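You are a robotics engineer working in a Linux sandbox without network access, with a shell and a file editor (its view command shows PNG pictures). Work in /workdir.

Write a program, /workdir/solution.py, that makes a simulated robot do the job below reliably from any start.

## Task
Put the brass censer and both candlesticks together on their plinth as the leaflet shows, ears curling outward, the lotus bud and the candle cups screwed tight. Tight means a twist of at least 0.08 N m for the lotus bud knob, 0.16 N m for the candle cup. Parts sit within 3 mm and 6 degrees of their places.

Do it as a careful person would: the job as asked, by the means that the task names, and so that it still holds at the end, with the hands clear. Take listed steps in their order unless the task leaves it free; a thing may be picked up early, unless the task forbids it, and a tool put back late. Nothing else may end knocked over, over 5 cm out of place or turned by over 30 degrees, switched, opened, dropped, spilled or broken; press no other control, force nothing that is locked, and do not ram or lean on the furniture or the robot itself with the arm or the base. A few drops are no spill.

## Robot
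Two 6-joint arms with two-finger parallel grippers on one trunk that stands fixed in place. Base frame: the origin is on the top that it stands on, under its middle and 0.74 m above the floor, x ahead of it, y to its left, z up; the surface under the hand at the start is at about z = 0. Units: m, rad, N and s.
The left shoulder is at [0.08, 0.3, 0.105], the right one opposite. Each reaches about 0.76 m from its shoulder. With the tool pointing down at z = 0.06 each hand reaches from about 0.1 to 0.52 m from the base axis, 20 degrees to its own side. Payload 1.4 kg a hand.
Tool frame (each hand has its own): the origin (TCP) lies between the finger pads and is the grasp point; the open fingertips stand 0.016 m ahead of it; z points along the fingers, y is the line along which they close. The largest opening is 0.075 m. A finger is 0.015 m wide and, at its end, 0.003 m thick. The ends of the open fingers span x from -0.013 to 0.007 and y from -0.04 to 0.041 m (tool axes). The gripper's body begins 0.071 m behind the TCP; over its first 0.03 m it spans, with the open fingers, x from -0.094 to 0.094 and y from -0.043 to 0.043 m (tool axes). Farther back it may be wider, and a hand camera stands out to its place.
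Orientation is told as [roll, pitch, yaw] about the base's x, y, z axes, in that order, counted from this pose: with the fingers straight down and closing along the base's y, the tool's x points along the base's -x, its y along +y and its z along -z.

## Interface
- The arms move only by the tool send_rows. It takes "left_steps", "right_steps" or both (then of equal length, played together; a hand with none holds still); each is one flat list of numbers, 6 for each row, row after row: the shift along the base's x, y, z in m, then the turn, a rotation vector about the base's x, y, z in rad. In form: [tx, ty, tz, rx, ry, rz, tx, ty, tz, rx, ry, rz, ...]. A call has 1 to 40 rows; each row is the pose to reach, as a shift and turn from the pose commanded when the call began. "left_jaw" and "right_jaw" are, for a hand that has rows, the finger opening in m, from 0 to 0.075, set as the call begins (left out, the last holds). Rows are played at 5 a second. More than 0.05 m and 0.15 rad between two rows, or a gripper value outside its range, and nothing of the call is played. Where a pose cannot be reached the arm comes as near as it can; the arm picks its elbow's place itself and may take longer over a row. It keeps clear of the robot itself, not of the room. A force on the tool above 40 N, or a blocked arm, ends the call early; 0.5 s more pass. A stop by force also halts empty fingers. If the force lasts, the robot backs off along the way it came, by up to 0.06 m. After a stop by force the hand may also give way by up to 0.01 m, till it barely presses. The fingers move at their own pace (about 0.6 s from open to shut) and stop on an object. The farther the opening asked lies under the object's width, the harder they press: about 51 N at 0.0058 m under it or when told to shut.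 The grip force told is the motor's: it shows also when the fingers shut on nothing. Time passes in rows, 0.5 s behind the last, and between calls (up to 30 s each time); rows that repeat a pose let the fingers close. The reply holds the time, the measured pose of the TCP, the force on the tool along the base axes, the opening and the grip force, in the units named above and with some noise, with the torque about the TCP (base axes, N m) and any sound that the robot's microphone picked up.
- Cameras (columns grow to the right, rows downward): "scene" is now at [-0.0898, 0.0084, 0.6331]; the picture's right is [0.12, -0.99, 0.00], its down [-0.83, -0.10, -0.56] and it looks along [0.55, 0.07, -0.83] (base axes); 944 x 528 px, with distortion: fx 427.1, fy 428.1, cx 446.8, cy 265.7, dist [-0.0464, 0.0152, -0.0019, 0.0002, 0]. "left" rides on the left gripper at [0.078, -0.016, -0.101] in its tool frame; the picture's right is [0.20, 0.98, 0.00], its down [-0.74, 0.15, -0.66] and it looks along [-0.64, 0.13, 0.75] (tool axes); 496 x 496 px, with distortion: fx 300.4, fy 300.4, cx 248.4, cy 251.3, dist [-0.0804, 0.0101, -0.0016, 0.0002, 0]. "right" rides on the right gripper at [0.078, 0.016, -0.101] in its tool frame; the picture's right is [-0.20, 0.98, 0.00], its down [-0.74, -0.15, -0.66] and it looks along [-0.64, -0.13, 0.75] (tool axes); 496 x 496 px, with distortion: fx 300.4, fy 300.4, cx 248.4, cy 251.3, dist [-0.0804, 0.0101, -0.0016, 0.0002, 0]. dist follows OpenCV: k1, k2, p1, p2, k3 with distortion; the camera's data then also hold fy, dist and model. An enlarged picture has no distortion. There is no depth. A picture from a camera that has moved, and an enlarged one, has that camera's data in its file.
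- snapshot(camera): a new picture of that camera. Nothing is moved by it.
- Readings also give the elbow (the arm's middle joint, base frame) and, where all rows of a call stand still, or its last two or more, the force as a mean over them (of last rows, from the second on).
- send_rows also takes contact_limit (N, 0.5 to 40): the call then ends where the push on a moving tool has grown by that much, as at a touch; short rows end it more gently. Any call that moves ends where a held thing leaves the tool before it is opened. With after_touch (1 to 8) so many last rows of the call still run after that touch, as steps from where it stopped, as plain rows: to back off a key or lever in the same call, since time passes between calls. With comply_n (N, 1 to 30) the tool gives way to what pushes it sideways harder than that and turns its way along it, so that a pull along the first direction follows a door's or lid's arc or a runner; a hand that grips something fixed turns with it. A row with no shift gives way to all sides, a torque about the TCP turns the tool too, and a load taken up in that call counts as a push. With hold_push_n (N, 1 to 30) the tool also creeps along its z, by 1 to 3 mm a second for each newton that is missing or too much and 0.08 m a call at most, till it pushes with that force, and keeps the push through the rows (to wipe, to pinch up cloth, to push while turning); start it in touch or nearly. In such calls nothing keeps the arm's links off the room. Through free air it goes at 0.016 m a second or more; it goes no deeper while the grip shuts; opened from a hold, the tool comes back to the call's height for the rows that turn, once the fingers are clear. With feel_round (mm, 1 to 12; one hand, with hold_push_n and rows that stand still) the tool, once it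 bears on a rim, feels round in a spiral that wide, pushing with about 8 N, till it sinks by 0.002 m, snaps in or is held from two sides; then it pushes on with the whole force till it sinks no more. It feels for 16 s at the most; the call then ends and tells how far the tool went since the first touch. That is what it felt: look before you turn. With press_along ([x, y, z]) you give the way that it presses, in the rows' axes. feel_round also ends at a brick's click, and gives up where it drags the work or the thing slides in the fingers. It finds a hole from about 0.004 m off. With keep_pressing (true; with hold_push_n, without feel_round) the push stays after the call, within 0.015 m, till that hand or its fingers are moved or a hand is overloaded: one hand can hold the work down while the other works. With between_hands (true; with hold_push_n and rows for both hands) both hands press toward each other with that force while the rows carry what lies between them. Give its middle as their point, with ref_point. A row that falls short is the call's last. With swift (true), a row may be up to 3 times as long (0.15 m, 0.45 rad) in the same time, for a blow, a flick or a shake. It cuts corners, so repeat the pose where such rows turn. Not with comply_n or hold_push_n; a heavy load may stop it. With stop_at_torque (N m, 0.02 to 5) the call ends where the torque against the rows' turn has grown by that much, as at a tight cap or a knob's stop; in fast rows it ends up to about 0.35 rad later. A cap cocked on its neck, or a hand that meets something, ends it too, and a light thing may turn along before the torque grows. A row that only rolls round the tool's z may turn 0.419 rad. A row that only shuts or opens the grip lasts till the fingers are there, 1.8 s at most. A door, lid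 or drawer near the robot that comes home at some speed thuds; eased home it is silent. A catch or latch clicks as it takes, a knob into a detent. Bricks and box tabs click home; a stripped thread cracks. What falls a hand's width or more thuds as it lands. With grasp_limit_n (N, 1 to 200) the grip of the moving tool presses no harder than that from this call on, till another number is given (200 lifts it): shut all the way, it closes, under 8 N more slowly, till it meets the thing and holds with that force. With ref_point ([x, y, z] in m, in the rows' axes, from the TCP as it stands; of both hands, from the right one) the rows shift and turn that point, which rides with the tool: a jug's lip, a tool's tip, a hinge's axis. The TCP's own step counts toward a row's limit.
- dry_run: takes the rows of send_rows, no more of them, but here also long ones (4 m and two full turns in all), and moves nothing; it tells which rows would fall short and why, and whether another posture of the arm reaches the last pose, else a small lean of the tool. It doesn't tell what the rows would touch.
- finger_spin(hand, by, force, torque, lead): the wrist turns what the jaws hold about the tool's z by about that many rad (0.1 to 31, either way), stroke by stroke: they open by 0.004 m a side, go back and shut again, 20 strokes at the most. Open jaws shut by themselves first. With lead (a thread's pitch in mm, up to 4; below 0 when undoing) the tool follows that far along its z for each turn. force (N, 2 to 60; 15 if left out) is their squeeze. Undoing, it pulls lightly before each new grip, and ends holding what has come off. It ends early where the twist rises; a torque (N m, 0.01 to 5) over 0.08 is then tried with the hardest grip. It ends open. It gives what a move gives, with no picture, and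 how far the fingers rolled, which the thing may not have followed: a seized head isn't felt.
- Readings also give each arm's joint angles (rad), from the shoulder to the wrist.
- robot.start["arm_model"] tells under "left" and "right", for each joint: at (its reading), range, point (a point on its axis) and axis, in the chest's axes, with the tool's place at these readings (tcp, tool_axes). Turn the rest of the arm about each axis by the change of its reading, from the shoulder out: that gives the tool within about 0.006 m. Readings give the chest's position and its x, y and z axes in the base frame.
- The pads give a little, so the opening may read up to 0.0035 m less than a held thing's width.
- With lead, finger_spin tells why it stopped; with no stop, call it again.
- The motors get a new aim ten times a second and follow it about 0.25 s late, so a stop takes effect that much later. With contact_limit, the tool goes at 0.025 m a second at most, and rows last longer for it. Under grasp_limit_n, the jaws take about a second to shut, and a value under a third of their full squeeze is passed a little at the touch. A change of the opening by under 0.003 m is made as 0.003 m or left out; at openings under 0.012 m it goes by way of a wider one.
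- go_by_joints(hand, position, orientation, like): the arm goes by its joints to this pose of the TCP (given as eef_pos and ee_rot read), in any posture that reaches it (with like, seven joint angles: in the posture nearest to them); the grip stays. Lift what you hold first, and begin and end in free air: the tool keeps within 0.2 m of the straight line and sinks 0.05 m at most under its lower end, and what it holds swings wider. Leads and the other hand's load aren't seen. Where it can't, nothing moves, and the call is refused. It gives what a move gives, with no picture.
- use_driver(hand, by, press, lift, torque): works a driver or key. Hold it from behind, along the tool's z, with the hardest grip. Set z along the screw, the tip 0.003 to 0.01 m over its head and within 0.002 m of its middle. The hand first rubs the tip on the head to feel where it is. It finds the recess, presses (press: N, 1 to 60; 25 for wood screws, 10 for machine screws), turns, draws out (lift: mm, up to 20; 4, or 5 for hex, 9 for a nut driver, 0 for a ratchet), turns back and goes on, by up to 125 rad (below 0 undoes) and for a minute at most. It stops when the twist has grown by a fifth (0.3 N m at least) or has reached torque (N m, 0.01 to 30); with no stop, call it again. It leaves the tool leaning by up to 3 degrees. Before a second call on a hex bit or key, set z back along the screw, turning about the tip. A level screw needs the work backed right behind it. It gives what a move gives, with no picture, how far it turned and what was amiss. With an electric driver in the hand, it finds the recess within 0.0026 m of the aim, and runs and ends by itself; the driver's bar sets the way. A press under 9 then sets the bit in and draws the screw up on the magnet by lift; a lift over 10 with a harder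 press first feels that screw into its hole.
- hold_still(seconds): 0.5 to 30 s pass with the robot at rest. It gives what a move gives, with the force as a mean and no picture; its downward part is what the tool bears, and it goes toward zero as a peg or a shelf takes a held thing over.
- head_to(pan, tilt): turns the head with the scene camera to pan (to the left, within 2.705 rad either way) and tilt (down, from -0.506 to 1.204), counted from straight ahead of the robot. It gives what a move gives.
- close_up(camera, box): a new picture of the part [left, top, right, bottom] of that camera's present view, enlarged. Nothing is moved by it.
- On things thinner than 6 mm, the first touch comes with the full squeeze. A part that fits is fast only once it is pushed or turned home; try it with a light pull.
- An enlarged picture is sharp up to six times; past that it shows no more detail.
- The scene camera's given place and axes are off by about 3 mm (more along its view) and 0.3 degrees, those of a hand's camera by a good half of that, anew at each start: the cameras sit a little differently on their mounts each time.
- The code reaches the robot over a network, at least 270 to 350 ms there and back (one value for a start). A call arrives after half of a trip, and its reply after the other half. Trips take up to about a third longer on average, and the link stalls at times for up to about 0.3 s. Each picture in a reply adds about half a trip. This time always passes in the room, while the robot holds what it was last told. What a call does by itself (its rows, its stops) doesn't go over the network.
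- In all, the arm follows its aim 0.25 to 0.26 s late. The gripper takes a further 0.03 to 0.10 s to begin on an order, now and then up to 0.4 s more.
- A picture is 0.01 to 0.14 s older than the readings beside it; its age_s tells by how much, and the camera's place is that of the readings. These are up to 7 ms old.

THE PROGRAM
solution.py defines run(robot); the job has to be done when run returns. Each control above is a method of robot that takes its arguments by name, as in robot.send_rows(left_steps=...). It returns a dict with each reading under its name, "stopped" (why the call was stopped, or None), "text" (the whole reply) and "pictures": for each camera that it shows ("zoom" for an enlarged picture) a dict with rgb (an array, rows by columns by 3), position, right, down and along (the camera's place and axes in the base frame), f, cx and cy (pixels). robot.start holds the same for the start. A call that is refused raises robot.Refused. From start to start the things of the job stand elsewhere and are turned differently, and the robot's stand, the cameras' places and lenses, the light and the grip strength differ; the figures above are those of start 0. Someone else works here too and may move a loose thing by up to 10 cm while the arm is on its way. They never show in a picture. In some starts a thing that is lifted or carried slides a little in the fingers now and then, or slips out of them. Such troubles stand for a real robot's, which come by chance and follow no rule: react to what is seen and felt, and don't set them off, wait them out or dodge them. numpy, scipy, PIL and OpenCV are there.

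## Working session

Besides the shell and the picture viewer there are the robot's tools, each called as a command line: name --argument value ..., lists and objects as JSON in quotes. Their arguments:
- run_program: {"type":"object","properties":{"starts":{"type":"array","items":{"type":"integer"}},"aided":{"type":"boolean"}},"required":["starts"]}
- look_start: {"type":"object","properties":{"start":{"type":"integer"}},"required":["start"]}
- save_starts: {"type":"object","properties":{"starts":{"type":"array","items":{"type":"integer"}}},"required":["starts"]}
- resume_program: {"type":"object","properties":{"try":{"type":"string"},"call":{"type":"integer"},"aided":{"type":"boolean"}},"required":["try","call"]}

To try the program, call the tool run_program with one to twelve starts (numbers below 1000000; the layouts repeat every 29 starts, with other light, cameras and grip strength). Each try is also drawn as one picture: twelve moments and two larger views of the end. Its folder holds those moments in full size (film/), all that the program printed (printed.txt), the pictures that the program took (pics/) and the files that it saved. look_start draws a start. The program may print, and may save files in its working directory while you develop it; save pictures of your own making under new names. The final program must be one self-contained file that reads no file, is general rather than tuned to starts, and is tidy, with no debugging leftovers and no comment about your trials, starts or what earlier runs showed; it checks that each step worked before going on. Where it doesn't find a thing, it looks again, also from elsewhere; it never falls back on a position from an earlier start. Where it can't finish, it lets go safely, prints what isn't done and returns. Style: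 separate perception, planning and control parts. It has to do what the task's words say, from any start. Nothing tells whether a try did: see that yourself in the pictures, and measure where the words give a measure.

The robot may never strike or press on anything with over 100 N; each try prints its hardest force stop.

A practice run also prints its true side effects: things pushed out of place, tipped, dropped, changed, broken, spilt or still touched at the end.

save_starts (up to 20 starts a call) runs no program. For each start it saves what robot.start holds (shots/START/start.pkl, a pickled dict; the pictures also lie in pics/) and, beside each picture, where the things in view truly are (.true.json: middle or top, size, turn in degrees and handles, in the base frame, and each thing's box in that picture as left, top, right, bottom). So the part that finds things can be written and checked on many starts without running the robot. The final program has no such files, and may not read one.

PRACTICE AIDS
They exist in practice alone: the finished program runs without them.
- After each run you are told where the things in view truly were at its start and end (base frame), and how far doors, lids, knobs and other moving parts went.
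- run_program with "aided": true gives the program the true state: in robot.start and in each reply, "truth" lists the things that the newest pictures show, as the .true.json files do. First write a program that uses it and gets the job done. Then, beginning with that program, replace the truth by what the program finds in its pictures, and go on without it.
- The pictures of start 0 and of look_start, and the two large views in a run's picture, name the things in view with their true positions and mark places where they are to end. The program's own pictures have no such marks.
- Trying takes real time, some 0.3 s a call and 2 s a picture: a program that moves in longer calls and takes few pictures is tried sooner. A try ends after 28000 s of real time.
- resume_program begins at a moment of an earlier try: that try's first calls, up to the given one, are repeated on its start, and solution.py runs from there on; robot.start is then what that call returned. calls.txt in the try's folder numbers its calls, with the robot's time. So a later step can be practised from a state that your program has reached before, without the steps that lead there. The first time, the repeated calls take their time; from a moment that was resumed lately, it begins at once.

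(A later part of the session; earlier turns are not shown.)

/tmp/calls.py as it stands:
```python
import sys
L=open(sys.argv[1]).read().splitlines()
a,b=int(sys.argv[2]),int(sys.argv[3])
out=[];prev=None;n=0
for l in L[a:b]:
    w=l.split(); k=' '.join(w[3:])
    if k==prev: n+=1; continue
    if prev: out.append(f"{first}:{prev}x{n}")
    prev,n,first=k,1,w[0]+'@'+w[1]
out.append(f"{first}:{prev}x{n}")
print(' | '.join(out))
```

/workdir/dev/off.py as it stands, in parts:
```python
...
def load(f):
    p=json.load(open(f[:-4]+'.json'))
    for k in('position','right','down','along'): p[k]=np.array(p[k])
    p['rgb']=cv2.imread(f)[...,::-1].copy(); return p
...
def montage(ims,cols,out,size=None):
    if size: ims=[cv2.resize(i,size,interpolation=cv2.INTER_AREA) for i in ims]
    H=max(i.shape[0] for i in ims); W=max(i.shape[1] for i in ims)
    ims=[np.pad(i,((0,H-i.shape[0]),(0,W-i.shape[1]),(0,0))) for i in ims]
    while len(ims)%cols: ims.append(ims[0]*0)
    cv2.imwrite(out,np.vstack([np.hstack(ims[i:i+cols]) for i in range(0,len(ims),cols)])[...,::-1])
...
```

View /tmp/ends_039.png

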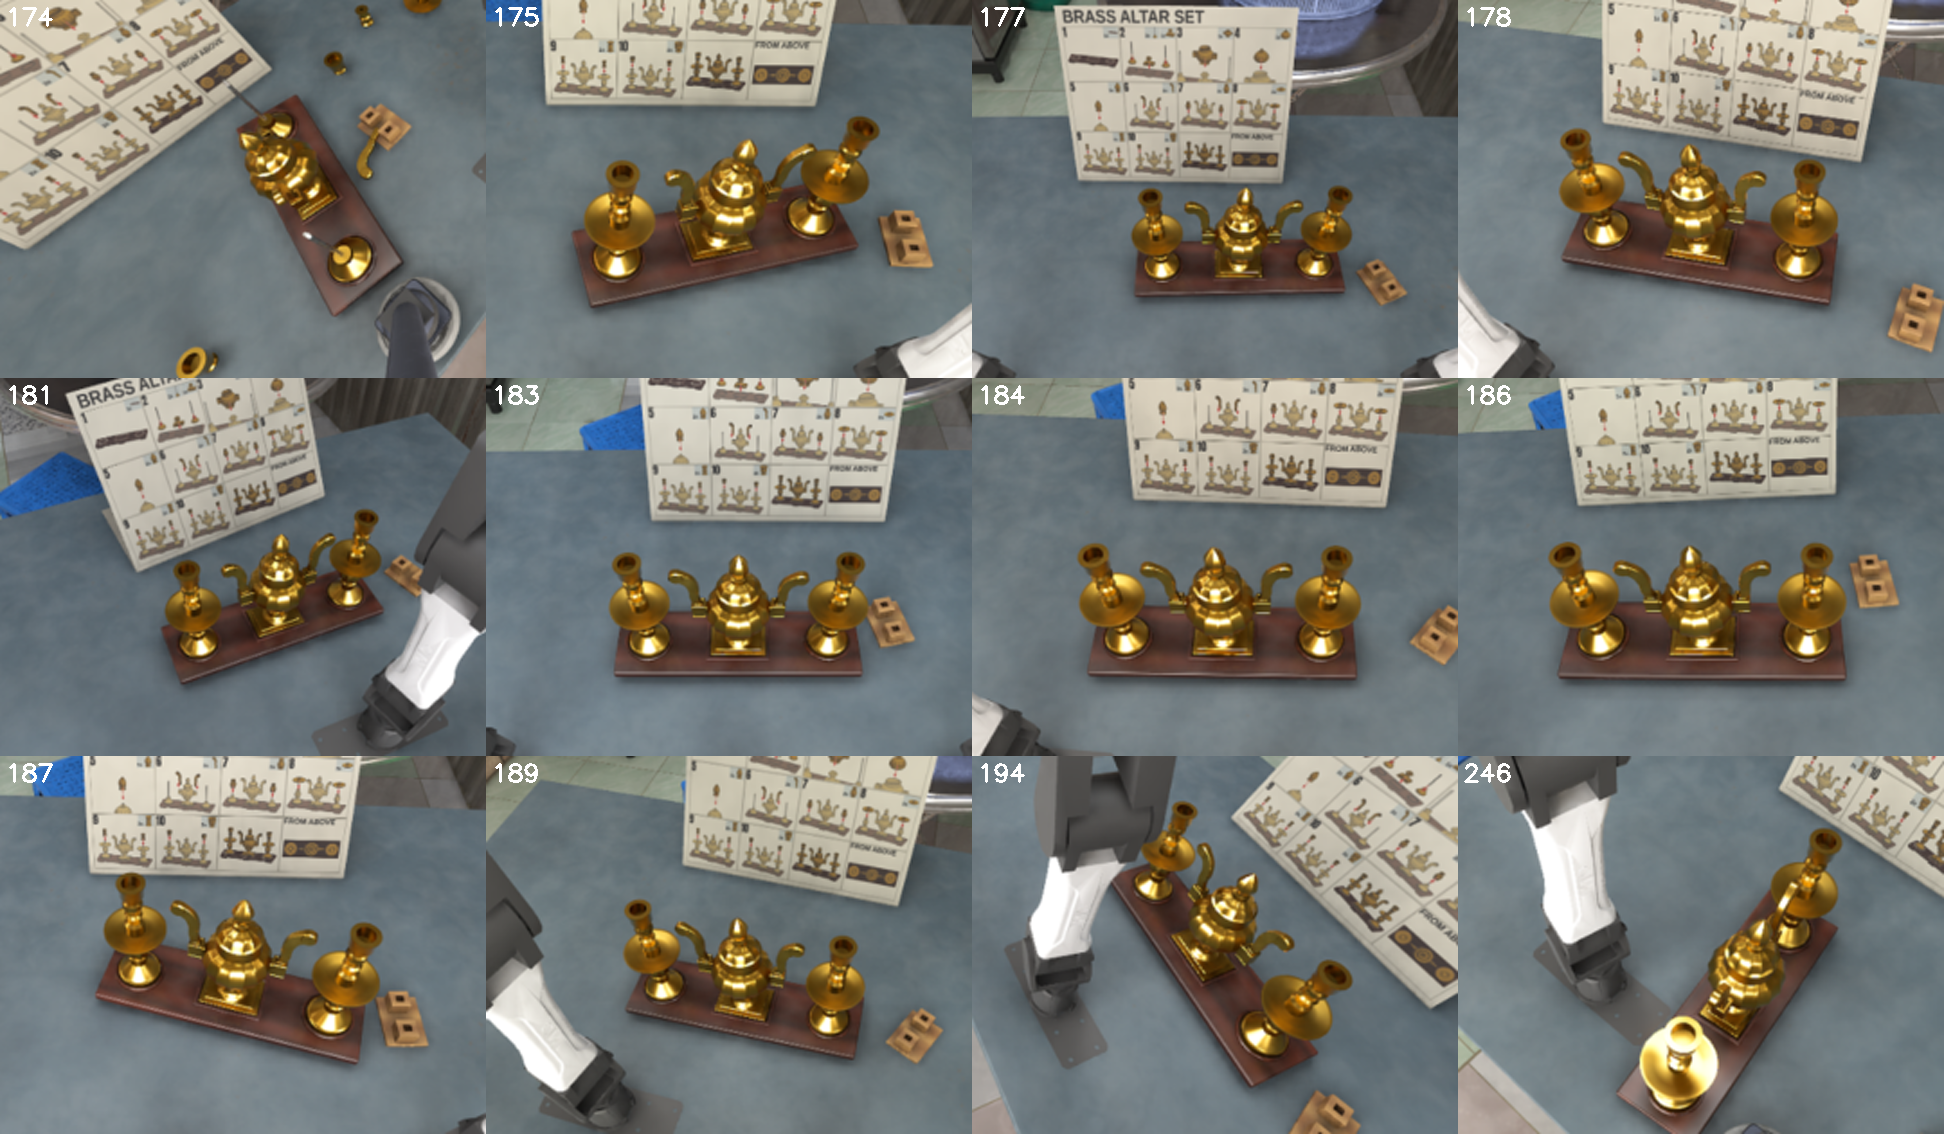

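```bash
cd /workdir && python3 /tmp/calls.py runs/039_start174/calls.txt 560 700; ls runs/039_start174/pics/*.png | tail -150 | head -60 | xargs -n1 basename | tr '\n' ' '; sed -n 28,50p src/21_parts.py; cat src/23_scene.py
```

```text
561@990.6:close_upx1 | 562@997.7:send_rowsx2 | 564@1001.6:snapshotx2 | 566@1004.5:send_rowsx1 | 567@1004.9:close_upx2 | 569@1006.0:dry_runx1 | 570@1007.6:send_rowsx4 | 574@1013.4:close_upx5 | 579@1018.4:send_rowsx1 | 580@1019.4:go_by_jointsx1 | 581@1021.4:send_rowsx2 | 583@1029.4:head_tox1 | 584@1029.7:snapshotx1 | 585@1030.2:close_upx1 | 586@1032.9:snapshotx1 | 587@1033.8:close_upx3 | 590@1036.3:head_tox1 | 591@1036.6:snapshotx1 | 592@1038.7:head_tox1 | 593@1039.0:snapshotx1 | 594@1039.5:close_upx2 | 596@1042.8:head_tox1 | 597@1043.1:snapshotx2 | 599@1044.7:close_upx3 | 602@1047.8:head_tox1 | 603@1048.1:snapshotx1 | 604@1050.2:head_tox1 | 605@1050.5:snapshotx1 | 606@1053.2:head_tox1 | 607@1053.5:snapshotx2 | 609@1055.2:close_upx3 | 612@1058.3:head_tox1 | 613@1058.6:snapshotx1 | 614@1060.7:head_tox1 | 615@1061.0:snapshotx1 | 616@1063.7:head_tox1 | 617@1064.0:snapshotx2 | 619@1065.6:close_upx3 | 622@1068.7:head_tox1 | 623@1069.0:snapshotx1 | 624@1071.1:head_tox1 | 625@1071.4:snapshotx1 | 626@1074.1:head_tox1 | 627@1074.4:snapshotx2 | 629@1076.2:close_upx3 | 632@1079.2:head_tox1 | 633@1079.6:snapshotx1 | 634@1081.7:head_tox1 | 635@1082.0:snapshotx1 | 636@1084.7:head_tox1 | 637@1085.0:snapshotx2 | 639@1086.7:close_upx3 | 642@1089.8:head_tox1 | 643@1090.1:snapshotx1 | 644@1092.2:head_tox1 | 645@1092.5:snapshotx1 | 646@1095.2:head_tox1 | 647@1095.5:snapshotx2 | 649@1097.2:close_upx3 | 652@1100.3:head_tox1 | 653@1100.6:snapshotx1 | 654@1102.7:head_tox1 | 655@1103.0:snapshotx1 | 656@1105.7:head_tox1 | 657@1106.0:snapshotx2 | 659@1107.6:close_upx3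 | 662@1110.8:head_tox1 | 663@1111.0:snapshotx1 | 664@1113.2:head_tox1 | 665@1113.5:snapshotx1 | 666@1116.2:head_tox1 | 667@1116.5:snapshotx2 | 669@1118.2:close_upx3 | 672@1121.3:head_tox1 | 673@1121.6:snapshotx1 | 674@1123.8:head_tox1 | 675@1124.1:snapshotx1 | 676@1126.8:head_tox1 | 677@1127.1:snapshotx2 | 679@1128.8:close_upx3 | 682@1131.9:head_tox1 | 683@1132.2:snapshotx1 | 684@1134.5:head_tox1 | 685@1134.8:snapshotx1 | 686@1137.6:head_tox1 | 687@1137.9:snapshotx2 | 689@1139.6:close_upx3 | 692@1142.7:head_tox1 | 693@1143.0:snapshotx1 | 694@1145.1:head_tox1 | 695@1145.4:snapshotx1 | 696@1148.1:head_tox1 | 697@1148.4:snapshotx2 | 699@1150.1:close_upx2
610_zoom.png 616_zoom.png 617_zoom.png 618_zoom.png 619_zoom.png 620_zoom.png 626_scene.png 627_zoom.png 628_scene.png 629_zoom.png 630_zoom.png 631_zoom.png 633_scene.png 635_scene.png 636_zoom.png 637_zoom.png 639_scene.png 640_scene.png 641_zoom.png 642_zoom.png 643_zoom.png 645_scene.png 647_scene.png 649_scene.png 650_scene.png 651_zoom.png 652_zoom.png 653_zoom.png 655_scene.png 657_scene.png 659_scene.png 660_scene.png 661_zoom.png 662_zoom.png 663_zoom.png 665_scene.png 667_scene.png 669_scene.png 670_scene.png 671_zoom.png 672_zoom.png 673_zoom.png 675_scene.png 677_scene.png 679_scene.png 680_scene.png 681_zoom.png 682_zoom.png 683_zoom.png 685_scene.png 687_scene.png 689_scene.png 690_scene.png 691_zoom.png 692_zoom.png 693_zoom.png 695_scene.png 697_scene.png 699_scene.png 700_scene.png              + block((43, 61.4), 15.7, (28, 51.5)) + block((-61.4, -43), 15.7, (28, 51.5)),
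             np.pi, 0.55, [Hold((0, 0, 70), 55.8, 3.5)])
LID = Shape("censer lid",
            lathe([(23, 0), (23, 7), (28.5, 7), (28.5, 15)])
            + lathe([(28.5, 15), (24.6, 20.4), (19.3, 26.4), (14.9, 30.3), (10, 32)], give=0.02)
            + lathe([(10, 32), (10, 35), (3, 35), (3, 42), (2, 43)]),
            0, 0.15, [Hold((0, 0, 13), 57, 4)])
KNOB = Shape("lotus bud",
             lathe([(10.5, 0), (10.5, 3), (7, 6), (7, 9)])
             + lathe([(7, 9), (11.4, 14), (12, 19), (10.2, 27), (5, 35), (0.9, 40)], give=0.04),
             0, 0.05, [Hold((0, 0, 18), 24, 8)])
EAR = Shape("censer ear",
            block(9.5, 8, (0, 23.5)) + disc(20.2, 75.8, 9.5, 8)
            + bar([(-4.8, 23.5, 4.8, 23.5), (-3, 36, 8.2, 37), (-5, 52, 7.6, 51), (-3.6, 63, 9.7, 59),
                   (0.3, 72.5, 12.4, 64), (7, 79.2, 15, 65.9), (14.5, 84, 18, 67.5)], 7.6),
            2 * np.pi, 0.06,
            [Hold((2.4, 0, 36), 8, 7, 180), Hold((2, 0, 55), 8, 9, 180, 0.2), Hold((20, 0, 75.5), 10, 8, 180, 1.0),
             Hold((2, 0, 38), 12.5, 5, 180, 1.5, True), Hold((1.5, 0, 49), 13, 6, 180, 1.7, True),
             Hold((1.5, 0, 49), 13, 2.5, 180, 4.0, True), Hold((0, 0, 12), 8, 6, 180, 1.0),
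             Hold((0, 0, 15), 9.5, 2.5, 180, 2.4, True)])
FOOT = Shape("candlestick foot",
             lathe([(29.2, 0), (29.2, 6.2), (11.4, 24.5), (11.4, 35.7)])
             + lathe([(3, 35.7), (3, 147), (2, 148)], "steel"),
# =============================================================================
# Models: the state of the work
# =============================================================================

class Body:
    """A shape at a pose, with the covariance of that pose; for a body in a hand, of its pose in that hand."""

    hand, times_taken = None, 0

    def __init__(self, shape, pose, doubt=None):
        self.shape, self.pose, self.doubt = shape, pose, doubt
        self.shown = self.support = self.evidence = 0.0
        self.borne_out = np.zeros(0)

    @property
    def middle(self):
        return apply(self.pose, self.shape.middle)

    @property
    def box(self):
        return apply(self.pose, self.shape.box)


def post_under(part):
    """The piece of the ear block that a part stands in, as a list of one or none."""
    if part.shape is not EAR or lean_of(part.pose) > 15 * DEG or part.pose[2, 3] > 15 * MM:
        return []
    return [Body(EAR_POST, standing(*part.pose[:2, 3], 0, yaw_of(part.pose)))]


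class Seat:
    """A place for a part: on the part in a base seat, or with no base on the table.

    entry is how far the part goes into or onto its base, the last of it by a thread, if any.
    twist (N m) is how tight it is screwed.
    """

    def __init__(self, shape, base=None, offset=np.eye(4), entry=0.0, thread=0.0, twist=0.0):
        self.shape, self.base, self.offset, self.entry = shape, base, offset, entry
        self.thread, self.twist = thread, twist
        self.part, self.tight = None, False
        self.refusals = self.tightenings = 0

    @property
    def pose(self):
        return self.raised(0.0)

    def raised(self, height):
        return (self.base.part.pose if self.base else np.eye(4)) @ shift(z=height) @ self.offset

    @property
    def play(self):
        """How far off a part may be and still go in."""
        return 1.4 * MM if self.base and self.base.shape is PLINTH else 0.8 * MM

    def taps(self):
        """Where to try a part in turn: at the middle, then around it; farther out after the seat has refused it."""
        count, radius = ((4, 1.4), (6, 2.4), (8, 3.3))[self.refusals % 3]
        ring = turn(2, 2 * np.pi * np.arange(count) / count)[:, :2, 0] * radius * self.play
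        return [(0, 0), (0, 0), *ring[::2], *ring[1::2]]

    @property
    def is_socket(self):
        return self.base is not None and self.shape is EAR

    @property
    def sway(self):
        """How far the part may lean (rad) for each m that it is still to go down."""
        return SWAY * self.is_socket

    @property
    def done(self):
        return self.part is not None and (self.tight or not self.twist)

    def rests_on(self, other):
        return self is other or (self.base is not None and self.base.rests_on(other))

    def error(self, part):
        """How far a part is from this seat: sideways, in height, and in angle."""
        local = inverse(self.pose) @ part.pose
        period = self.shape.period
        yaw = abs((yaw_of(local) + period / 2) % period - period / 2) if period else 0.0
        return norm(local[:2, 3]), local[2, 3], max(lean_of(local), yaw)

    def takes(self, part):
        """Whether a part sits here; a screwed one may still be at the start of its thread."""
        aside, height, angle = self.error(part)
        upright = lean_of(part.pose) < (2.2 if self.base.shape is PLINTH else 5) * DEG
        highest = 2.2 * MM + max(self.thread, 1.8 * MM * (self.base.shape is FOOT))
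        return aside < 5 * MM and -3 * MM < height < highest and angle < 6 * DEG and upright


def leaflet_steps(plinth):
    """The seats of the finished set, in the steps that the leaflet shows."""
    feet = [Seat(FOOT, plinth, shift(sign * RING_OFFSET, 0, PLINTH_TOP), 5 * MM) for sign in (-1, 1)]
    stand = Seat(STAND, plinth, shift(z=PLINTH_TOP), 5 * MM)
    bowl = Seat(BOWL, stand, shift(z=45 * MM), 10 * MM)
    lid = Seat(LID, bowl, shift(z=68 * MM), 7 * MM)
    knob = Seat(KNOB, lid, shift(z=35 * MM), 8 * MM, 6.2 * MM, 0.08)
    ears = [Seat(EAR, bowl, turn(2, side) @ shift(SOCKET_OFFSET, 0, 29.5 * MM), 22 * MM) for side in (0, np.pi)]
    on_rods = [[Seat(shape, foot, shift(z=height * MM), FOOT.high[2] - height * MM, *screw) for foot in feet]
               for shape, height, *screw in ((STEM, 35.7), (PAN, 85.7), (NECK, 101.7), (CUP, 139.7, 4.2 * MM, 0.16))]
    return [[stand], feet, [bowl], [lid], [knob], ears] + on_rods


class Grip:
    """A part in one hand: the hold that it is gripped by, and its pose in the tool's frame.

    anchor is that pose as it was best measured since the part last slid, and anchored_by how well.
    """

    anchor, anchored_by = None, 0

    def __init__(self, side, part, hold, pose):
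        self.side, self.part, self.hold, self.pose = side, part, hold, pose

    @property
    def bite(self):
        """How far the part reaches in between the pads."""
        x, y, z = apply(self.pose, self.part.shape.clusters[0][2]).T
        inward = np.min([FINGER_END - z, 7 * MM - x, x + 7 * MM + 0.8 * (FINGER_END - z)], 0)
        return inward[abs(y) > self.hold.width / 2 - 2.5 * MM].max(initial=0.0)


class Scene:
    """What is known of the things on the table."""

    def __init__(self):
        self.plinth = Seat(PLINTH)
        self.steps = leaflet_steps(self.plinth)
        self.seats = sum(self.steps, [])
        self.loose, self.fixtures, self.grip = [], [], None
        self.table = None

    def note_table(self):
        """Takes the area between the things found and the robot's stand as sure to be table."""
        points = [body.middle[:2] for body in self.things()] + [(0, 0.3), (0, -0.3)]
        self.table = ConvexHull(points).equations

    def parts(self):
        """All parts that are known, wherever they are."""
        return self.loose + [seat.part for seat in self.seats if seat.part] + ([self.grip.part] if self.grip else [])

    def things(self, without=()):
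        """Everything known that stands on the table."""
        bodies = self.loose + self.fixtures + [seat.part for seat in [self.plinth] + self.seats if seat.part]
        return [body for body in sum(map(post_under, self.loose), bodies) if body not in without]

    def shortage(self, shape):
        return sum(seat.shape is shape for seat in self.seats) - sum(part.shape is shape for part in self.parts())

    def missing(self):
        return [shape for shape in PARTS if self.shortage(shape) > 0]

    def floor(self):
        """How high a hand has to stay for parts whose places are not known."""
        return max((shape.high[2] for shape in self.missing()), default=0.0)

    def pending(self):
        """The unfinished seats of the first unfinished step."""
        steps = ([seat for seat in step if not seat.done] for step in self.steps)
        return next((step for step in steps if step), [])

    def stack(self, base):
        """The parts in a seat and on top of it."""
        return [seat.part for seat in [self.plinth] + self.seats if seat.part and seat.rests_on(base)]

    def carry(self, seat, change):
        """Moves a seat's part by a change in the base frame, with the censer or candlestick that it belongs to."""
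        root = seat
        while root.base not in (None, self.plinth):
            root = root.base
        for part in self.stack(root):
            part.pose = nudge(part.pose, difference(change @ part.pose, part.pose))

    def spin(self, seat, angle):
        """Turns a seat's part about its axis, with all that belongs to it."""
        self.carry(seat, seat.part.pose @ turn(2, angle) @ inverse(seat.part.pose))

    def askew(self, part):
        """How far a part is turned out of line with the plinth."""
        return wrap(2 * yaw_of(inverse(self.plinth.part.pose) @ part.pose)) / 2

    def fill(self, seat, part):
        """Notes that a part sits in a seat."""
        self.forget(part)
        if seat.base is None:
            self.loose.append(part)
            return
        local = inverse(seat.pose) @ part.pose
        play = local[:2, 3] * (seat.base is self.plinth)
        seat.part, part.pose = part, seat.pose @ standing(*play, max(local[2, 3], 0) * (seat.twist > 0), yaw_of(local))

    def forget(self, part):
        """Notes that a part, and all that sat on it, is no longer where it was."""
        self.loose = [body for body in self.loose if body is not part]
        if self.grip and self.grip.part is part:
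            self.grip = None
        for base in [seat for seat in self.seats if seat.part is part]:
            for seat in self.seats:
                if seat.rests_on(base):
                    seat.part = None
```

```bash
cd /workdir && cat src/70_look.py
```

```text
# =============================================================================
# Control: keeping an eye on things
# =============================================================================

class Lookout:
    """Takes pictures and keeps the scene up to date from them.

    puzzles are where brass was seen but no part made out. unseen weighs the places to be searched.
    """

    TOUR = ((0.35, 0.41, 0.23, -0.55, 0.75, -0.3), (0.41, 0.36, 0.24, -0.75, 0.63, 0.65),
            (0.3, 0.33, 0.22, -0.44, 0.78, -0.35), (0.35, 0.29, 0.25, -0.91, 0.78, -0.35),
            (0.36, 0.27, 0.21, -0.48, 0.36, -0.27), (0.37, 0.25, 0.26, -0.35, 0.49, 0.53),
            (0.3, 0.16, 0.22, -0.9, 0.55, 0.24), (0.24, 0.08, 0.21, -0.54, 0.68, -0.71),
            (0.26, 0.06, 0.23, -0.09, 0.73, 0.16), (0.4, 0.02, 0.21, -0.44, 0.52, 0.18),
            (0.42, 0.13, 0.26, 0.23, 0.6, -0.38), (0.36, 0.17, 0.21, 0.1, 0.48, 0.24))
    HEAD_TOUR = (0.4, 0.75), (-0.4, 0.75), (0, 0.6), (0, 0.95)
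    HEAD_SEARCH = (0, 1.05), (0.9, 1.0), (-0.9, 1.0)
    LOOKS = 18
    PLACES = np.array([place for place in level_grid((-0.01, 0.64), (-0.81, 0.82), 0.03, 0.03).reshape(-1, 3)
                       if 0.1 < np.hypot(place[0] - 0.06, abs(place[1]) - 0.3) < 0.6 and norm(place) > 0.1])

    def __init__(self, driver, scene, mover, rng):
        self.driver, self.scene, self.mover, self.rng = driver, scene, mover, rng
        self.puzzles, self.unseen = [], np.ones(len(self.PLACES))

    def blockers(self, without=()):
        bodies = self.scene.things() + self.mover.bodies("left") + self.mover.bodies("right")
        return [body for body in bodies if body not in without]

    # --- Getting to know the robot and the table

    def survey(self):
        """Calibrates the arms and cameras, and finds all things."""
        views = self.calibrate()
        leaflet = find_leaflet(self.driver.rig.landmarks, self.rng)
        self.scene.fixtures += [leaflet] if leaflet else []
        self.search()
        if not self.scene.plinth.part:
            raise Trouble("the plinth is nowhere to be seen")
        self.level(views)
        self.measure_plinth(self.scene.plinth.part)
        self.scene.note_table()

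    def calibrate(self):
        """Takes overlapping pictures with all cameras and adjusts the rig to them; returns the views."""
        driver, views = self.driver, []
        for side, arm in driver.arms.items():
            x, y = driver.pose(side)[:2, 3]
            way_up = [tool_pose([x, y, z], 0, tilt) for z, tilt in ((0.165, 0.15), (0.23, 0.6))]
            driver.swing(side, [arm.backward(tool) for tool in way_up])
            driver.relax(side)
            self.mover.travel(side, parked(arm))
        views += [driver.turn_head(*direction) for direction in self.HEAD_TOUR]
        views.append(driver.close_up("scene", np.array([[0.55, 0.25, 0.1], [0.55, -0.25, 0.1]]), 0.05))
        for side, arm in driver.arms.items():
            for x, y, z, heading, tilt, roll in self.TOUR:
                tool = tool_pose([x, y * arm.sign, z], heading * arm.sign, tilt) @ turn(2, roll * arm.sign)
                self.mover.travel(side, arm.backward(tool))
                views.append(driver.snapshot(side))
            self.mover.travel(side, parked(arm))
        if np.median(driver.rig.calibrate(views)) < 15:
            raise Trouble("the pictures show too little to calibrate the arms")
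        return views

    def level(self, views):
        """Lays the calibrated frame's z = 0 on the table, as the standing parts show it from several sides."""
        points, spreads, masks = [], [], [past_fingers(view) for view in views]
        for part in [part for part in self.scene.loose if lean_of(part.pose) < DEG]:
            seeing = [view for view, mask in zip(views, masks) if view.inside(pixels := view.pixels(part.box)).all()
                      and mask[tuple(pixels.astype(int).T[::-1])].all()]
            seeing = [views[0]] + sorted(seeing, key=lambda view: -view.scale_at(part.middle))[:4]
            probe = Body(part.shape, part.pose, spread(4, 4, 5, 0.3, 0.3, 3))
            fit_bodies([probe], seeing, self.scene.things([part]), reach=6 * MM)
            if probe.support > SURE - 0.1:
                points.append(probe.pose[:3, 3])
                spreads.append(np.hypot(probe.doubt[2, 2] ** 0.5, 0.4 * MM))
        change = table_plane(np.reshape(points, (-1, 3)), np.array(spreads))
        log("level", mm(difference(change, np.eye(4))), "rest", (apply(change, np.reshape(points, (-1, 3)))[:, 2] / MM).round(1), (np.array(spreads) / MM).round(1))  #D
        self.driver.rig.move_frame(change)
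        eye = self.driver.wide_view("scene").eye
        for body in self.scene.things():
            height, ray = body.pose[2, 3] * (lean_of(body.pose) > DEG), apply(change, body.pose[:3, 3]) - eye
            body.pose = make_pose(body.pose[:3, :3], eye + ray * (height - eye[2]) / ray[2])

    def measure_plinth(self, plinth):
        self.face(plinth.middle, 150)
        middles = apply(plinth.pose, [[x, 0, PLINTH_TOP] for x in (-0.125, 0, 0.125)])
        views = [self.driver.close_up("scene", middle[None], 0.085) for middle in middles]
        plinth.pose = standing(*plinth.pose[:2, 3], 0, yaw_of(plinth.pose))
        plinth.doubt = spread(5, 5, 0.15, 0.03, 0.03, 2)
        self.fit([plinth], [view for view in views if view], [self.scene.plinth.part], 9 * MM)
        plinth.pose = standing(*plinth.pose[:2, 3], 0, yaw_of(plinth.pose))

    # --- Finding things

    def search(self):
        """Looks until all is found: from the head, and then with an arm posed to show what was hidden."""
        boards = [body for body in self.scene.fixtures if body.shape.look == "paper"]
        self.unseen[:] = ~hidden(self.driver.wide_view("scene").eye, self.PLACES, boards)
        for side in SIDES:
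            self.mover.park(side)
        for attempt in range(self.LOOKS):
            if self.scene.plinth.part and not self.scene.missing():
                break
            if attempt < len(self.HEAD_SEARCH):
                self.scan(self.driver.turn_head(*self.HEAD_SEARCH[attempt]))
            elif attempt == len(self.HEAD_SEARCH):
                self.check_seats()
            else:
                with contextlib.suppress(Trouble):
                    self.look_from_elsewhere()

    def look_from_elsewhere(self):
        """Poses an arm to show the places least seen so far, and looks at them."""
        driver, eye, lookouts = self.driver, self.driver.wide_view("scene").eye, []
        for side, arm in driver.arms.items():
            weights = self.unseen * (self.PLACES[:, 1] * arm.sign > -0.05) * (self.unseen > 0.02 * self.unseen.max())
            if (own := np.flatnonzero(weights)).size:
                lookouts.append((*best_lookout(arm, driver.wide_view(side), driver.rig.mounts[side], eye,
                                               self.PLACES[own], weights[own], self.scene, self.rng), side, own))
        _, posture, shown, side, own = max(lookouts, key=lambda lookout: lookout[0])
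        log("  lookout", side, round(_, 1), "of", self.unseen.sum().round(1), np.average(self.PLACES[own], 0, shown + 1e-9).round(2))  #D
        self.unseen[own] -= 0.4 * shown
        self.mover.park(OTHER[side])
        self.mover.travel(side, posture, WIDE_OPEN)
        self.review(side, np.average(self.PLACES[own], 0, shown + 1e-9), 200)

    def review(self, side, point, border=130):
        """Looks around a point from the head and from a hand. Returns whether anything has changed."""
        view = self.face(point, border) or self.driver.snapshot("scene")
        return self.scan(view) | self.scan(self.driver.snapshot(side))

    def scan(self, view):
        """Forgets the parts that a wide view shows to be gone, and notes new ones. Returns whether there were any."""
        scene = self.scene
        if not scene.plinth.part:
            scene.plinth.part = find_plinth(view, self.blockers())
        before = [part for part in scene.things() if part.shape.holds]
        shares = dict(zip(before, brass_shown(view, before, self.blockers(before))))
        log("  scan", view.camera, [(p.shape.name[-4:], round(float(a), 2), round(float(b), 2), round(float(c), 2)) for p, (a, b, c) in shares.items() if a > 0.3 and b < 0.75])  #D
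        keep("scan", view, bodies=[(b.shape.name, b.pose) for b in scene.things()], qs=dict(self.driver.q))  #D
        for part, (shown, _, bare) in shares.items():
            if shown > 0.35 and bare > 0.5 and self.is_gone(part, view):
                scene.forget(part)
        if scene.missing():
            self.unseen[well_seen(view, self.PLACES, self.blockers(scene.things()))] *= 0.15
            self.unseen[well_seen(view, self.PLACES, self.blockers())] *= 0.3
        tried = [] if scene.missing() else list(self.puzzles)
        while blobs := [(place, radius) for place, radius in brass_blobs(view, self.blockers())
                        if all(norm(place - other) > 0.012 for other in tried)]:
            tried.append(blobs[0][0])
            part = self.examine(view.camera, *blobs[0])
            if not part:
                self.note_puzzle(blobs[0][0])
                continue
            scene.loose.append(part)
            if scene.shortage(part.shape) < 0:
                twins = [twin for twin in scene.loose if twin.shape is part.shape]
                unseen = [twin for twin in twins if twin in shares and shares[twin][0] <= 0.35]
                for twin in unseen or [min(twins, key=lambda twin: twin.support)]:
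                    scene.forget(twin)
        return set(before) != {part for part in scene.things() if part.shape.holds}

    def is_gone(self, part, view):
        """Whether a closer look bears out that there is bare ground where a part stood."""
        if view.camera != "scene" and not well_seen(view, part.middle[None], [])[0]:
            return False
        zoom = self.driver.close_up(view.camera, part.box)
        return zoom is not None and brass_shown(zoom, [part], self.blockers([part]))[0][2] > 0.45

    def note_puzzle(self, place):
        self.puzzles.append(place)
        self.unseen[norm(self.PLACES - place) < 0.04] += 3 / sum(norm(place - other) < 0.02 for other in self.puzzles)

    def examine(self, camera, place, radius):
        """The part that a patch of brass is: standing as usual, or else a missing one that has fallen."""
        view = self.driver.close_up(camera, place[None], radius + 0.035)
        if view is None:
            return None
        known, plinth = self.blockers(), self.scene.plinth.part
        part = identify(view, place, radius, [(shape, rest) for shape in PARTS for rest in usual_rests(shape)], known)
        if not part and self.scene.table is not None:
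            on_plinth = plinth.shape.distance(apply(inverse(plinth.pose), place[None]))[0] < 0.01
            fallen = [(shape, shift(z=height) @ rest) for shape in self.scene.missing()
                      for rest in shape.rests for height in (0, PLINTH_TOP)[:1 + on_plinth]]
            part = identify(view, place, radius, fallen, known)
        log("  blob", camera, place.round(3), round(radius, 3), part and (part.shape.name, part.pose[:3, 3].round(4), round(part.support, 2), round(lean_of(part.pose) / DEG)))  #D
        keep("blob", view, place=place, radius=radius, bodies=[(b.shape.name, b.pose) for b in self.scene.things()], qs=dict(self.driver.q), post=[(part.shape.name, part.pose)] if part else [])  #D
        return part

    def check_plinth(self):
        """Finds the plinth anew; if it has been moved, all that is on it goes along."""
        known = self.scene.plinth.part
        found = find_plinth(self.face(known.middle, 150) or self.driver.snapshot("scene"), self.blockers([known]))
        if found:
            offset = inverse(known.pose) @ found.pose
            found.pose = found.pose @ turn(2, np.pi * (offset[0, 0] < 0))
            self.measure_plinth(found)
            if found.support > LIKELY and norm(difference(found.pose, known.pose) * [1, 1, 0, 0, 0, 0.15]) > 3 * MM:
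                self.scene.carry(self.scene.plinth, found.pose @ inverse(known.pose))

    def check_seats(self):
        """Looks whether missing parts are in or on their seats."""
        for seat in self.scene.seats if self.scene.table is not None else ():
            if not seat.part and seat.base.part and self.scene.shortage(seat.shape) > 0:
                heights = {0.0, seat.thread, min(seat.entry, 0.02)}
                parts = [Body(seat.shape, seat.raised(height), spread(3, 3, 1.5, 4, 4, 4)) for height in heights]
                views = self.zooms(np.concatenate([part.box for part in parts]))
                for part in parts:
                    self.fit([part], views)
                part = max(parts, key=lambda part: part.support)
                if part.support > SURE and brass_shown(views[0], [part], [])[0][1] > 0.7:
                    self.settle(seat, part)

    def settle(self, seat, part):
        """Notes a part as seated if it is, and else as loose."""
        self.scene.forget(part)
        self.scene.fill(seat if seat.base and seat.takes(part) else Seat(part.shape), part)

    # --- Measuring things

    def face(self, point, border=70):
        """Turns the head to a point unless that is well in view; returns the new view, if any."""
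        view = self.driver.wide_view("scene")
        if view.inside(view.pixels(point), border):
            return None
        way = point - view.eye
        return self.driver.turn_head(np.arctan2(way[1], way[0]), min(1.2, np.arctan2(-way[2], norm(way[:2]))))

    def zooms(self, points, border=0.009):
        """Enlarged pictures of points, from the head and from each hand that has them before its camera."""
        middle = points.mean(0)
        self.face(middle)
        cameras = [side for side in SIDES if norm(self.driver.pose(side)[:3, 3] - middle) < 0.6]
        views = [self.driver.close_up(camera, points, border) for camera in ["scene", *cameras]]
        return [view for view in views if view]

    def watch(self, seat, part, side, tools):
        """Poses the idle arm to show a part at its seat from the side, clear of the other at all its tool poses."""
        driver, idle, arm = self.driver, OTHER[side], self.driver.arms[side]
        busy = [robot_bodies(side, arm.frames(q, arm.true_links), driver.width(side))
                for q in [*arm.solve(np.array(tools)), driver.q[side]] if np.isfinite(q).all()]
        guide, members = self.guide(seat)
        posture = best_watch(driver.arms[idle], driver.wide_view(idle), driver.rig.mounts[idle], driver.width(idle),
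                             [part, guide], self.scene.things([seat.part, *members]),
                             apply(tools[0], driver.rig.mounts[side][:3, 3]), busy, self.scene.floor(), self.rng)
        log("  watch", idle, None if posture is None else (driver.arms[idle].forward(posture)[:3, 3] - seat.pose[:3, 3]).round(2))  #D
        if posture is not None:
            with contextlib.suppress(Trouble):
                self.mover.travel(idle, posture)

    def fit(self, bodies, views, without=(), reach=4 * MM):
        return fit_bodies(bodies, views, self.blockers([*bodies, *without]), reach)

    def locate(self, part):
        """Measures a loose part, and with it the hand that is about to take it."""
        upright = lean_of(part.pose) < 1.5 * DEG and abs(part.pose[2, 3]) < 3 * MM
        tilt = 0.2 if upright else 2 if part.shape is EAR else 5
        views, known, fits = self.zooms(part.box), copy.copy(part), []
        for yaw in (0, -7, 7, -14, 14, -21, 21) + (180, 173, 187) * len(post_under(part)):
            part.pose = spun(known, yaw * DEG)
            part.doubt = spread(3, 3, 0.5 if upright else 1.2, tilt, tilt, 4)
            fitted = self.fit([part], views, reach=9 * MM)
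            fits.append((part.support + 0.02 * (not yaw), part.pose, fitted))
            if part.support > SURE + 0.1 or (upright and not part.shape.period):
                break
        part.support, part.pose, views = max(fits, key=lambda fit: fit[0])
        if part.support < LIKELY:
            self.scene.forget(part)
            raise Trouble(f"the {part.shape.name} is not where it was")
        self.driver.adopt(views)
        if norm(difference(part.pose, known.pose)[3:]) > 60 * DEG:
            raise Trouble(f"the {part.shape.name} stands the other way round")

    def measure_turn(self, seat):
        """Finds how a seated part is turned within its play, if the pictures tell."""
        part = seat.part
        views = self.zooms(part.box)
        probes = [Body(part.shape, spun(part, yaw * DEG), spread(1, 1, 0.2, 0.1, 0.1, 1.5))
                  for yaw in (0, -1.5, 1.5, -3, 3, -4.5, 4.5)]
        for probe in probes:
            self.fit([probe], views, [part], 3 * MM)
        best = max(probes, key=lambda probe: probe.support + 0.01 * (probe is probes[0]))
        log("  TURN", [(round(self.scene.askew(p) / DEG, 1), round(p.support, 2)) for p in [part] + probes], truth_askew())  #D
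        if best.support > max(LIKELY, min(probe.support for probe in probes)) + 0.08:
            self.scene.spin(seat, yaw_of(inverse(part.pose) @ best.pose))

    def guide(self, seat):
        """What a seat is on, as one body with its origin at the seat's mouth, and the parts that this is made of."""
        on_plinth = seat.base is self.scene.plinth
        parts = [seat.base.part] if on_plinth else [p for p in self.scene.stack(seat.base) if p is not seat.part]
        guide = merged(parts, seat.raised(seat.entry))
        guide.doubt = spread(0.6, 0.6, 0.15, 0.03, 0.03, 0.15) if on_plinth else spread(1, 1, 0.2, 0.1, 0.1, 1)
        return guide, parts

    def around(self, seat):
        """Points around the mouth of a seat; on the plinth they take in an end of it."""
        length, width = {STAND: (0.175, 0.05), FOOT: (0.05, 0.05)}.get(seat.shape, (0.03, 0.03))
        return apply(seat.raised(seat.entry - 0.02), [(x, y, 0) for x in (-length, length) for y in (-width, width)])

    def sight_grip(self, seat, border):
        """Finds the gripped part in new pictures: as before, unless they clearly show it to have slid or swung."""
        grip = self.scene.grip
        part, tool = grip.part, self.driver.pose(grip.side)
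        part.pose = tool @ grip.pose
        views = self.zooms(np.r_[part.box, self.around(seat)] if seat else part.box, border)
        self.mover.check(grip.side)
        guide, members = self.guide(seat) if seat else (None, [])
        cover = Cover(part.shape, views, self.blockers([part]))

        def sight(body):
            bodies = [body] + ([copy.copy(guide)] if seat else [])
            return Sighting(bodies, self.fit(bodies, views, [part] + members), cover, part.pose)

        first = sight(as_before(grip, tool))
        if first.sure:
            return first, False
        best = max(map(sight, as_slid(grip, tool, cover)), key=lambda sighting: sighting.merit * sighting.clear)
        slid = best.clear and best.merit > first.merit + 0.1 * first.outline + 2
        log("   doubt", [(round(s.outline), round(float(s.brass), 2), round(float(s.astray), 2)) for s in (first, best)], slid, round(best.moved / MM, 1))  #D
        return (best if slid else first), slid

    def measure_grip(self, seat=None):
        """Measures how the gripped part sits in the hand, and with it the seat that it is near.

        Away from a seat, pictures that show nothing clear leave it as it was.
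        """
        grip = self.scene.grip
        for border in 0.009, 0.035, 0.009:
            sighting, slid = self.sight_grip(seat, border)
            near = sighting.moved < 5 * MM
            if sighting.clear or (seat and sighting.possible):
                self.driver.adopt(sighting.views)
                grip.part.pose = sighting.part.pose
                grip.pose = inverse(self.driver.pose(grip.side)) @ grip.part.pose
                self.driver.load_point[grip.side] = apply(grip.pose, grip.part.shape.centre)
                if slid or sighting.outline > grip.anchored_by:
                    grip.anchor, grip.anchored_by = (grip.pose, sighting.outline) if near else (None, 0)
                for guide in sighting.guides:
                    self.note_guide(seat, guide)
            if sighting.possible and near:
                return
        if seat and not sighting.possible:
            raise Trouble(f"the {grip.part.shape.name} cannot be made out in the hand")

    def block_hangs(self, grip):
        """Whether the tenon of a lifted ear is seen to be still in wood."""
        tenon = Body(TENON, self.driver.pose(grip.side) @ grip.pose)
        hands = [body for body in self.blockers() if body.shape.look == "robot"]
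        shares = np.array([brass_shown(view, [tenon], hands)[0] for view in self.zooms(tenon.box)])
        log("  tenon", shares.round(2).tolist())  #D
        return shares[:, 0] @ shares[:, 2] > 0.6 * max(shares[:, 0].sum(), 0.3)

    def sight_offered(self, side):
        """The gripped part as the other hand sees it."""
        part = self.scene.grip.part
        probe = Body(part.shape, part.pose, spread(1.5, 1.5, 1.5, 0.5, 0.5, 0.5))
        view = self.driver.close_up(side, part.box, 0.009)
        views = self.fit([probe], [view] if view else [], [part], 6 * MM)
        if probe.support < LIKELY:
            raise Trouble(f"the {side} hand does not see the {part.shape.name}")
        self.driver.adopt(views)
        return probe

    def note_guide(self, seat, guide):
        """Shifts and turns what a seat is on to where it was seen."""
        if guide.support < LIKELY - 0.15:
            raise Trouble(f"the {seat.base.shape.name} is not where it was")
        mouth = seat.raised(seat.entry)
        self.scene.carry(seat.base, standing(*guide.pose[:2, 3], mouth[2, 3], yaw_of(guide.pose)) @ inverse(mouth))

    def inspect(self, seat):
        """Measures how a part sits in its seat: as it should, unless another pose fits the pictures clearly better."""
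        part = seat.part
        guide, members = self.guide(seat)
        views = self.zooms(np.r_[part.box, self.around(seat)])
        tilt = 0.2 if seat.base is self.scene.plinth else 1.0
        tries = []
        for doubt in spread(1, 1, 1.5 if seat.twist else 0.3, tilt, tilt, 2), spread(2, 2, 2, 2, 2, 3):
            bodies = [Body(part.shape, part.pose, doubt), copy.copy(guide)]
            tries.append((bodies, self.fit(bodies, views, [part] + members)))
        (probe, guide), views = max(tries, key=lambda fit: fit[0][0].support + 0.04 * (fit is tries[0]))
        if probe.support < LIKELY + 0.03:
            self.scene.forget(part)
            raise Trouble(f"the {part.shape.name} is not seen in its seat")
        self.note_guide(seat, guide)
        self.driver.adopt(views)
        part.pose = probe.pose
        log("  SEAT", part.shape.name, (np.array(seat.error(part)) / [MM, MM, DEG]).round(1), round(lean_of(part.pose) / DEG, 1))  #D
        self.settle(seat, part)
        if not seat.part:
            raise Trouble(f"the {part.shape.name} does not sit right")
```

```bash
cd /workdir && cat > /tmp/m1.py <<'E'
import sys; sys.path.insert(0,'/workdir/dev')
from off import *
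R='/workdir/runs/039_start174/pics/'
montage([load(R+f'{n}.png')['rgb'] for n in('616_zoom','617_zoom','618_zoom','619_zoom','620_zoom','627_zoom','636_zoom','637_zoom')],4,'/tmp/m1.png',(420,420))
E
python3 /tmp/m1.py; cat src/40_find.py | sed -n 1,175p; ls runs | grep -E "start(0|29|58|87|116|145)$"
```

```text
# =============================================================================
# Perception: finding things
# =============================================================================

SURE, LIKELY = 0.7, 0.5
TABLE_AREA = (-0.06, 0.72), (-0.88, 0.88)
EAR_IN_BLOCK = shift(z=5 * MM) @ turn(1, 3 * DEG)


def table_coloured(rgb):
    return rgb[..., 2] - rgb[..., 0] > 0.03 * (rgb[..., 2] + rgb[..., 0])


def grown(mask, pixels):
    return cv2.dilate(mask.astype(np.uint8), cv2.getStructuringElement(cv2.MORPH_ELLIPSE, (2 * pixels + 1,) * 2))


def find_plinth(view, arms):
    """The best place for the plinth's dark red top in a wide view; None if none is good."""
    step, half = 4 * MM, 52
    grid = level_grid((-0.1, 0.7), (-0.7, 0.7), step, PLINTH_TOP)
    colours = view.colours_at(grid)
    red, green, blue = np.moveaxis(colours, -1, 0)
    reddish = (red - green > 0.03 * (red + green)) & (red - green > 1.3 * (green - blue))
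    evidence = reddish * 1.0 - table_coloured(colours)
    evidence *= cv2.remap(silhouette(view, arms), view.pixels(grid).astype(np.float32), None, cv2.INTER_NEAREST) == 0
    offsets, best = level_grid((-half * step, (half + 0.5) * step), (-half * step, (half + 0.5) * step), step, 0), None
    for yaw in np.arange(0, 180, 2) * DEG:
        outside = (abs(apply(turn(2, -yaw), offsets)) - PLINTH.high)[..., :2].max(-1)
        top, border = outside < 0, (outside > 0) & (outside < 0.025)
        score = cv2.filter2D(evidence, -1, top / top.sum() - border / border.sum(), borderType=cv2.BORDER_CONSTANT)
        if score.max() > (best[0] if best else 0.8):
            best = score.max(), standing(*grid.reshape(-1, 3)[score.argmax(), :2], 0, yaw)
    return best and Body(PLINTH, best[1], spread(5, 5, 1.5, 0.15, 0.15, 2))


def find_leaflet(landmarks, rng):
    """The leaflet's leaning board as an obstacle, from the landmarks in its print; None if they show none."""
    points = landmarks[(abs(landmarks - [0.58, 0, 0.17]) < [0.27, 0.8, 0.13]).all(1)]
    if len(points) < 30:
        return None
    corners = points[rng.integers(0, len(points), (200, 3))]
    normals = np.cross(corners[:, 1] - corners[:, 0], corners[:, 2] - corners[:, 0])
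    near = (abs(((points[:, None] - corners[:, 0]) * unit(normals)).sum(-1)) < 4 * MM) & (norm(normals) > 1e-3)
    points = points[near[:, near.sum(0).argmax()]]
    if len(points) < 25:
        return None
    normal = np.linalg.svd(points - points.mean(0), full_matrices=False)[2][2]
    frame = standing(*points.mean(0)[:2], 0, np.arctan(normal[1] / normal[0]))
    local = apply(inverse(frame), points) / MM
    slope, foot = np.polyfit(local[:, 2], local[:, 0], 1)
    left, right = np.percentile(local[:, 1], [1, 99])
    span = min(left - 30, right - 400), max(right + 30, left + 400)
    side = [(foot - 6, 0), (foot + 285 * slope - 6, 285), (foot + 285 * slope + 40, 285), (foot + 285 * slope + 90, 0)]
    board = Piece(np.array([(x, y, z) for x, z in side for y in span]) * MM, "paper", None)
    return Body(Shape("leaflet", [board]), frame)


def brass_blobs(view, known):
    """Patches of brass on the table that no known body explains, as (place, radius), largest first."""
    wooden = [body for body in known if body.shape.look == "wood"]
    explained = silhouette(view, [body for body in known if body not in wooden])
    brass = (tint(view.smooth, "brass") > 0.8) & (grown(explained, 2 if view.camera == "scene" else 7) == 0)
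    _, labels, boxes, _ = cv2.connectedComponentsWithStats(grown(brass, 2))
    table = table_coloured(view.smooth) | (silhouette(view, wooden) > 0)
    blobs = []
    for label in np.flatnonzero(boxes[1:, 4] > 40) + 1:
        left, top, width, height, _ = boxes[label]
        window = np.s_[max(top - 8, 0):top + height + 8, max(left - 8, 0):left + width + 8]
        own = labels[window] == label
        place = view.on_level([left + width / 2, top + height / 2], 0.02)[0]
        scale = view.scale_at(place)
        area, radius = (brass[window] & own).sum() / scale ** 2, max(width, height) / 2 / scale
        on_table = all(low < value < high for value, (low, high) in zip(place, TABLE_AREA))
        if on_table and area > 1.1e-4 and radius < 0.15 and table[window][(grown(own, 6) > 0) & ~own].mean() > 0.15:
            blobs.append((area, place, radius))
    return [blob[1:] for blob in sorted(blobs, key=lambda blob: -blob[0])]


def well_seen(view, points, blockers):
    """Which points a wide view shows with room for a part around them."""
    pixels, mask = view.pixels(points), past_fingers(view)
    seen = view.inside(pixels, 30) & ((norm(points - view.eye) < 0.45) | (view.camera == "scene"))
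    for corner in itertools.product((-25, 25), repeat=2):
        seen[seen] = mask[tuple((pixels[seen] + corner).astype(int).T[::-1])] > 0
    seen[seen] = ~hidden(view.eye, points[seen], blockers, 8 * MM)
    return seen


def usual_rests(shape):
    """How a part stands at the start: upright, but the bud lies and the ears are in their block."""
    if shape is KNOB:
        return [rest for rest in shape.rests if abs(rest[2, 2]) < 0.5]
    return [EAR_IN_BLOCK if shape is EAR else np.eye(4)]


class Cover:
    """Tells how a part would fall, in some views, on brass that nothing else explains and on bare ground."""

    def __init__(self, shape, views, others):
        self.shape, self.views, self.maps = shape, views, []
        for view in views:
            alike, robot, wood = (grown(silhouette(view, [body for body in others if body.shape.look == look]), 2) > 0
                                  for look in ("brass", "robot", "wood"))
            level = tint(view.smooth, "brass")
            brass = level > np.where(wood, 0.9, 0.6)
            bare = (level < 0.55) & (table_coloured(view.smooth) | (tint(view.smooth, "wood") > 0.8)) & ~robot
            self.maps.append((np.dstack([brass, bare]) & ~alike[..., None]).astype(np.uint8))

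    def shares(self, poses, views=None):
        """For each pose, the shares of the part on such brass and on bare ground, each summed over the views."""
        points = apply(poses, self.shape.filling)
        return sum(cv2.remap(marks, view.pixels(points).astype(np.float32), None, cv2.INTER_NEAREST).mean(1)
                   for view, marks in zip(views or self.views, self.maps)).T


def apart(shape, poses, pose):
    """How far a shape at each of some poses is from itself at another, on average."""
    return norm(apply(poses, shape.filling[:16]) - apply(pose, shape.filling[:16])).mean(-1)


def in_hand(grip, tool, pose, doubt, sinking):
    """A gripped part at a pose, with its doubt given about the pinch; it may also have sunk by about sinking (mm)."""
    carry = lever(tool @ shift(z=FINGER_END / 2), pose[:3, 3])
    body = Body(grip.part.shape, pose, carry @ doubt @ carry.T + spread(0, 0, sinking, 0, 0, 0))
    body.hand = grip.side
    return body


def as_before(grip, tool):
    """A gripped part as it sits in the hand if it has not slid."""
    if grip.anchor is not None:
        return in_hand(grip, tool, tool @ grip.anchor, spread(0.5, 0.4, 0.5, 0.8, 1.2, 0.8), 0.6)
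    return in_hand(grip, tool, tool @ grip.pose, spread(0.9, 0.5, 0.9, grip.hold.give, 1.5, grip.hold.give), 0.8)


def as_slid(grip, tool, cover):
    """The likeliest ways in which a gripped part may have slid and swung between the pads."""
    shape, pinch, pose = grip.part.shape, tool @ shift(z=FINGER_END / 2), tool @ grip.pose
    slides = np.arange(-42, 43, 3) * MM
    x, z, swings = np.array(np.meshgrid(slides, slides, np.arange(-60, 61, 5) * DEG)).reshape(3, -1)
    changes = turn(1, swings)
    changes[:, 0, 3], changes[:, 2, 3] = x, z
    poses = pinch @ changes @ inverse(pinch) @ pose
    oddness = np.hypot(x, z) + 3 * np.maximum(changes[:, :3, 3] @ pinch[2, :3], 0) + 0.04 * abs(swings)
    held = shape.distance(apply(inverse(poses), pinch[:3, 3])) < 14 * MM
    poses = poses[held] if held.any() else pose[None]
    scores = [1, -2] @ cover.shares(poses) - 2 * oddness[held if held.any() else 0]
    guesses = [pose, shift(z=-5 * MM) @ pose] + [pinch @ turn(axis, sign * 7 * DEG) @ inverse(pinch) @ pose
                                                 for axis in (0, 2) for sign in (-1, 1) if grip.hold.slanted]
    for _ in range(9):
        guesses.append(poses[scores.argmax()])
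        scores[apart(shape, poses, guesses[-1]) < 4.5 * MM] = -np.inf
    return [in_hand(grip, tool, guess, spread(2, 0.6, 2, grip.hold.give, 4, grip.hold.give), 2.5) for guess in guesses]


class Sighting:
    """A guess at a gripped part, and at what it is to be seated on, as fitted to views.

    merit weighs how well the views bear it out against how far it has moved from the expected pose.
    """

    def __init__(self, bodies, views, cover, expected):
        self.part, self.guides, self.views = bodies[0], bodies[1:], views
        self.outline = (self.part.borne_out - 0.4).sum()
        self.brass, bare = cover.shares(self.part.pose[None], views)[:, 0]
        self.astray = bare / (self.brass + bare + 0.1)
        self.moved = apart(self.part.shape, self.part.pose, expected)
        swung = norm(difference(self.part.pose, expected)[3:])
        self.merit = self.outline + 40 * (self.brass - bare) - min(1.2 * self.moved / MM, 14) - min(swung / DEG, 16)

    @property
    def sure(self):
        return self.outline > 9 and self.part.support > SURE and self.astray < 0.13

003_start0
004_start0
005_start0
012_start0
013_start0
014_start0
015_start0
016_start0
017_start0
018_start0
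019_start0
020_start0
021_start0
022_start0
023_start0
024_start0
033_start116
035_start116
```

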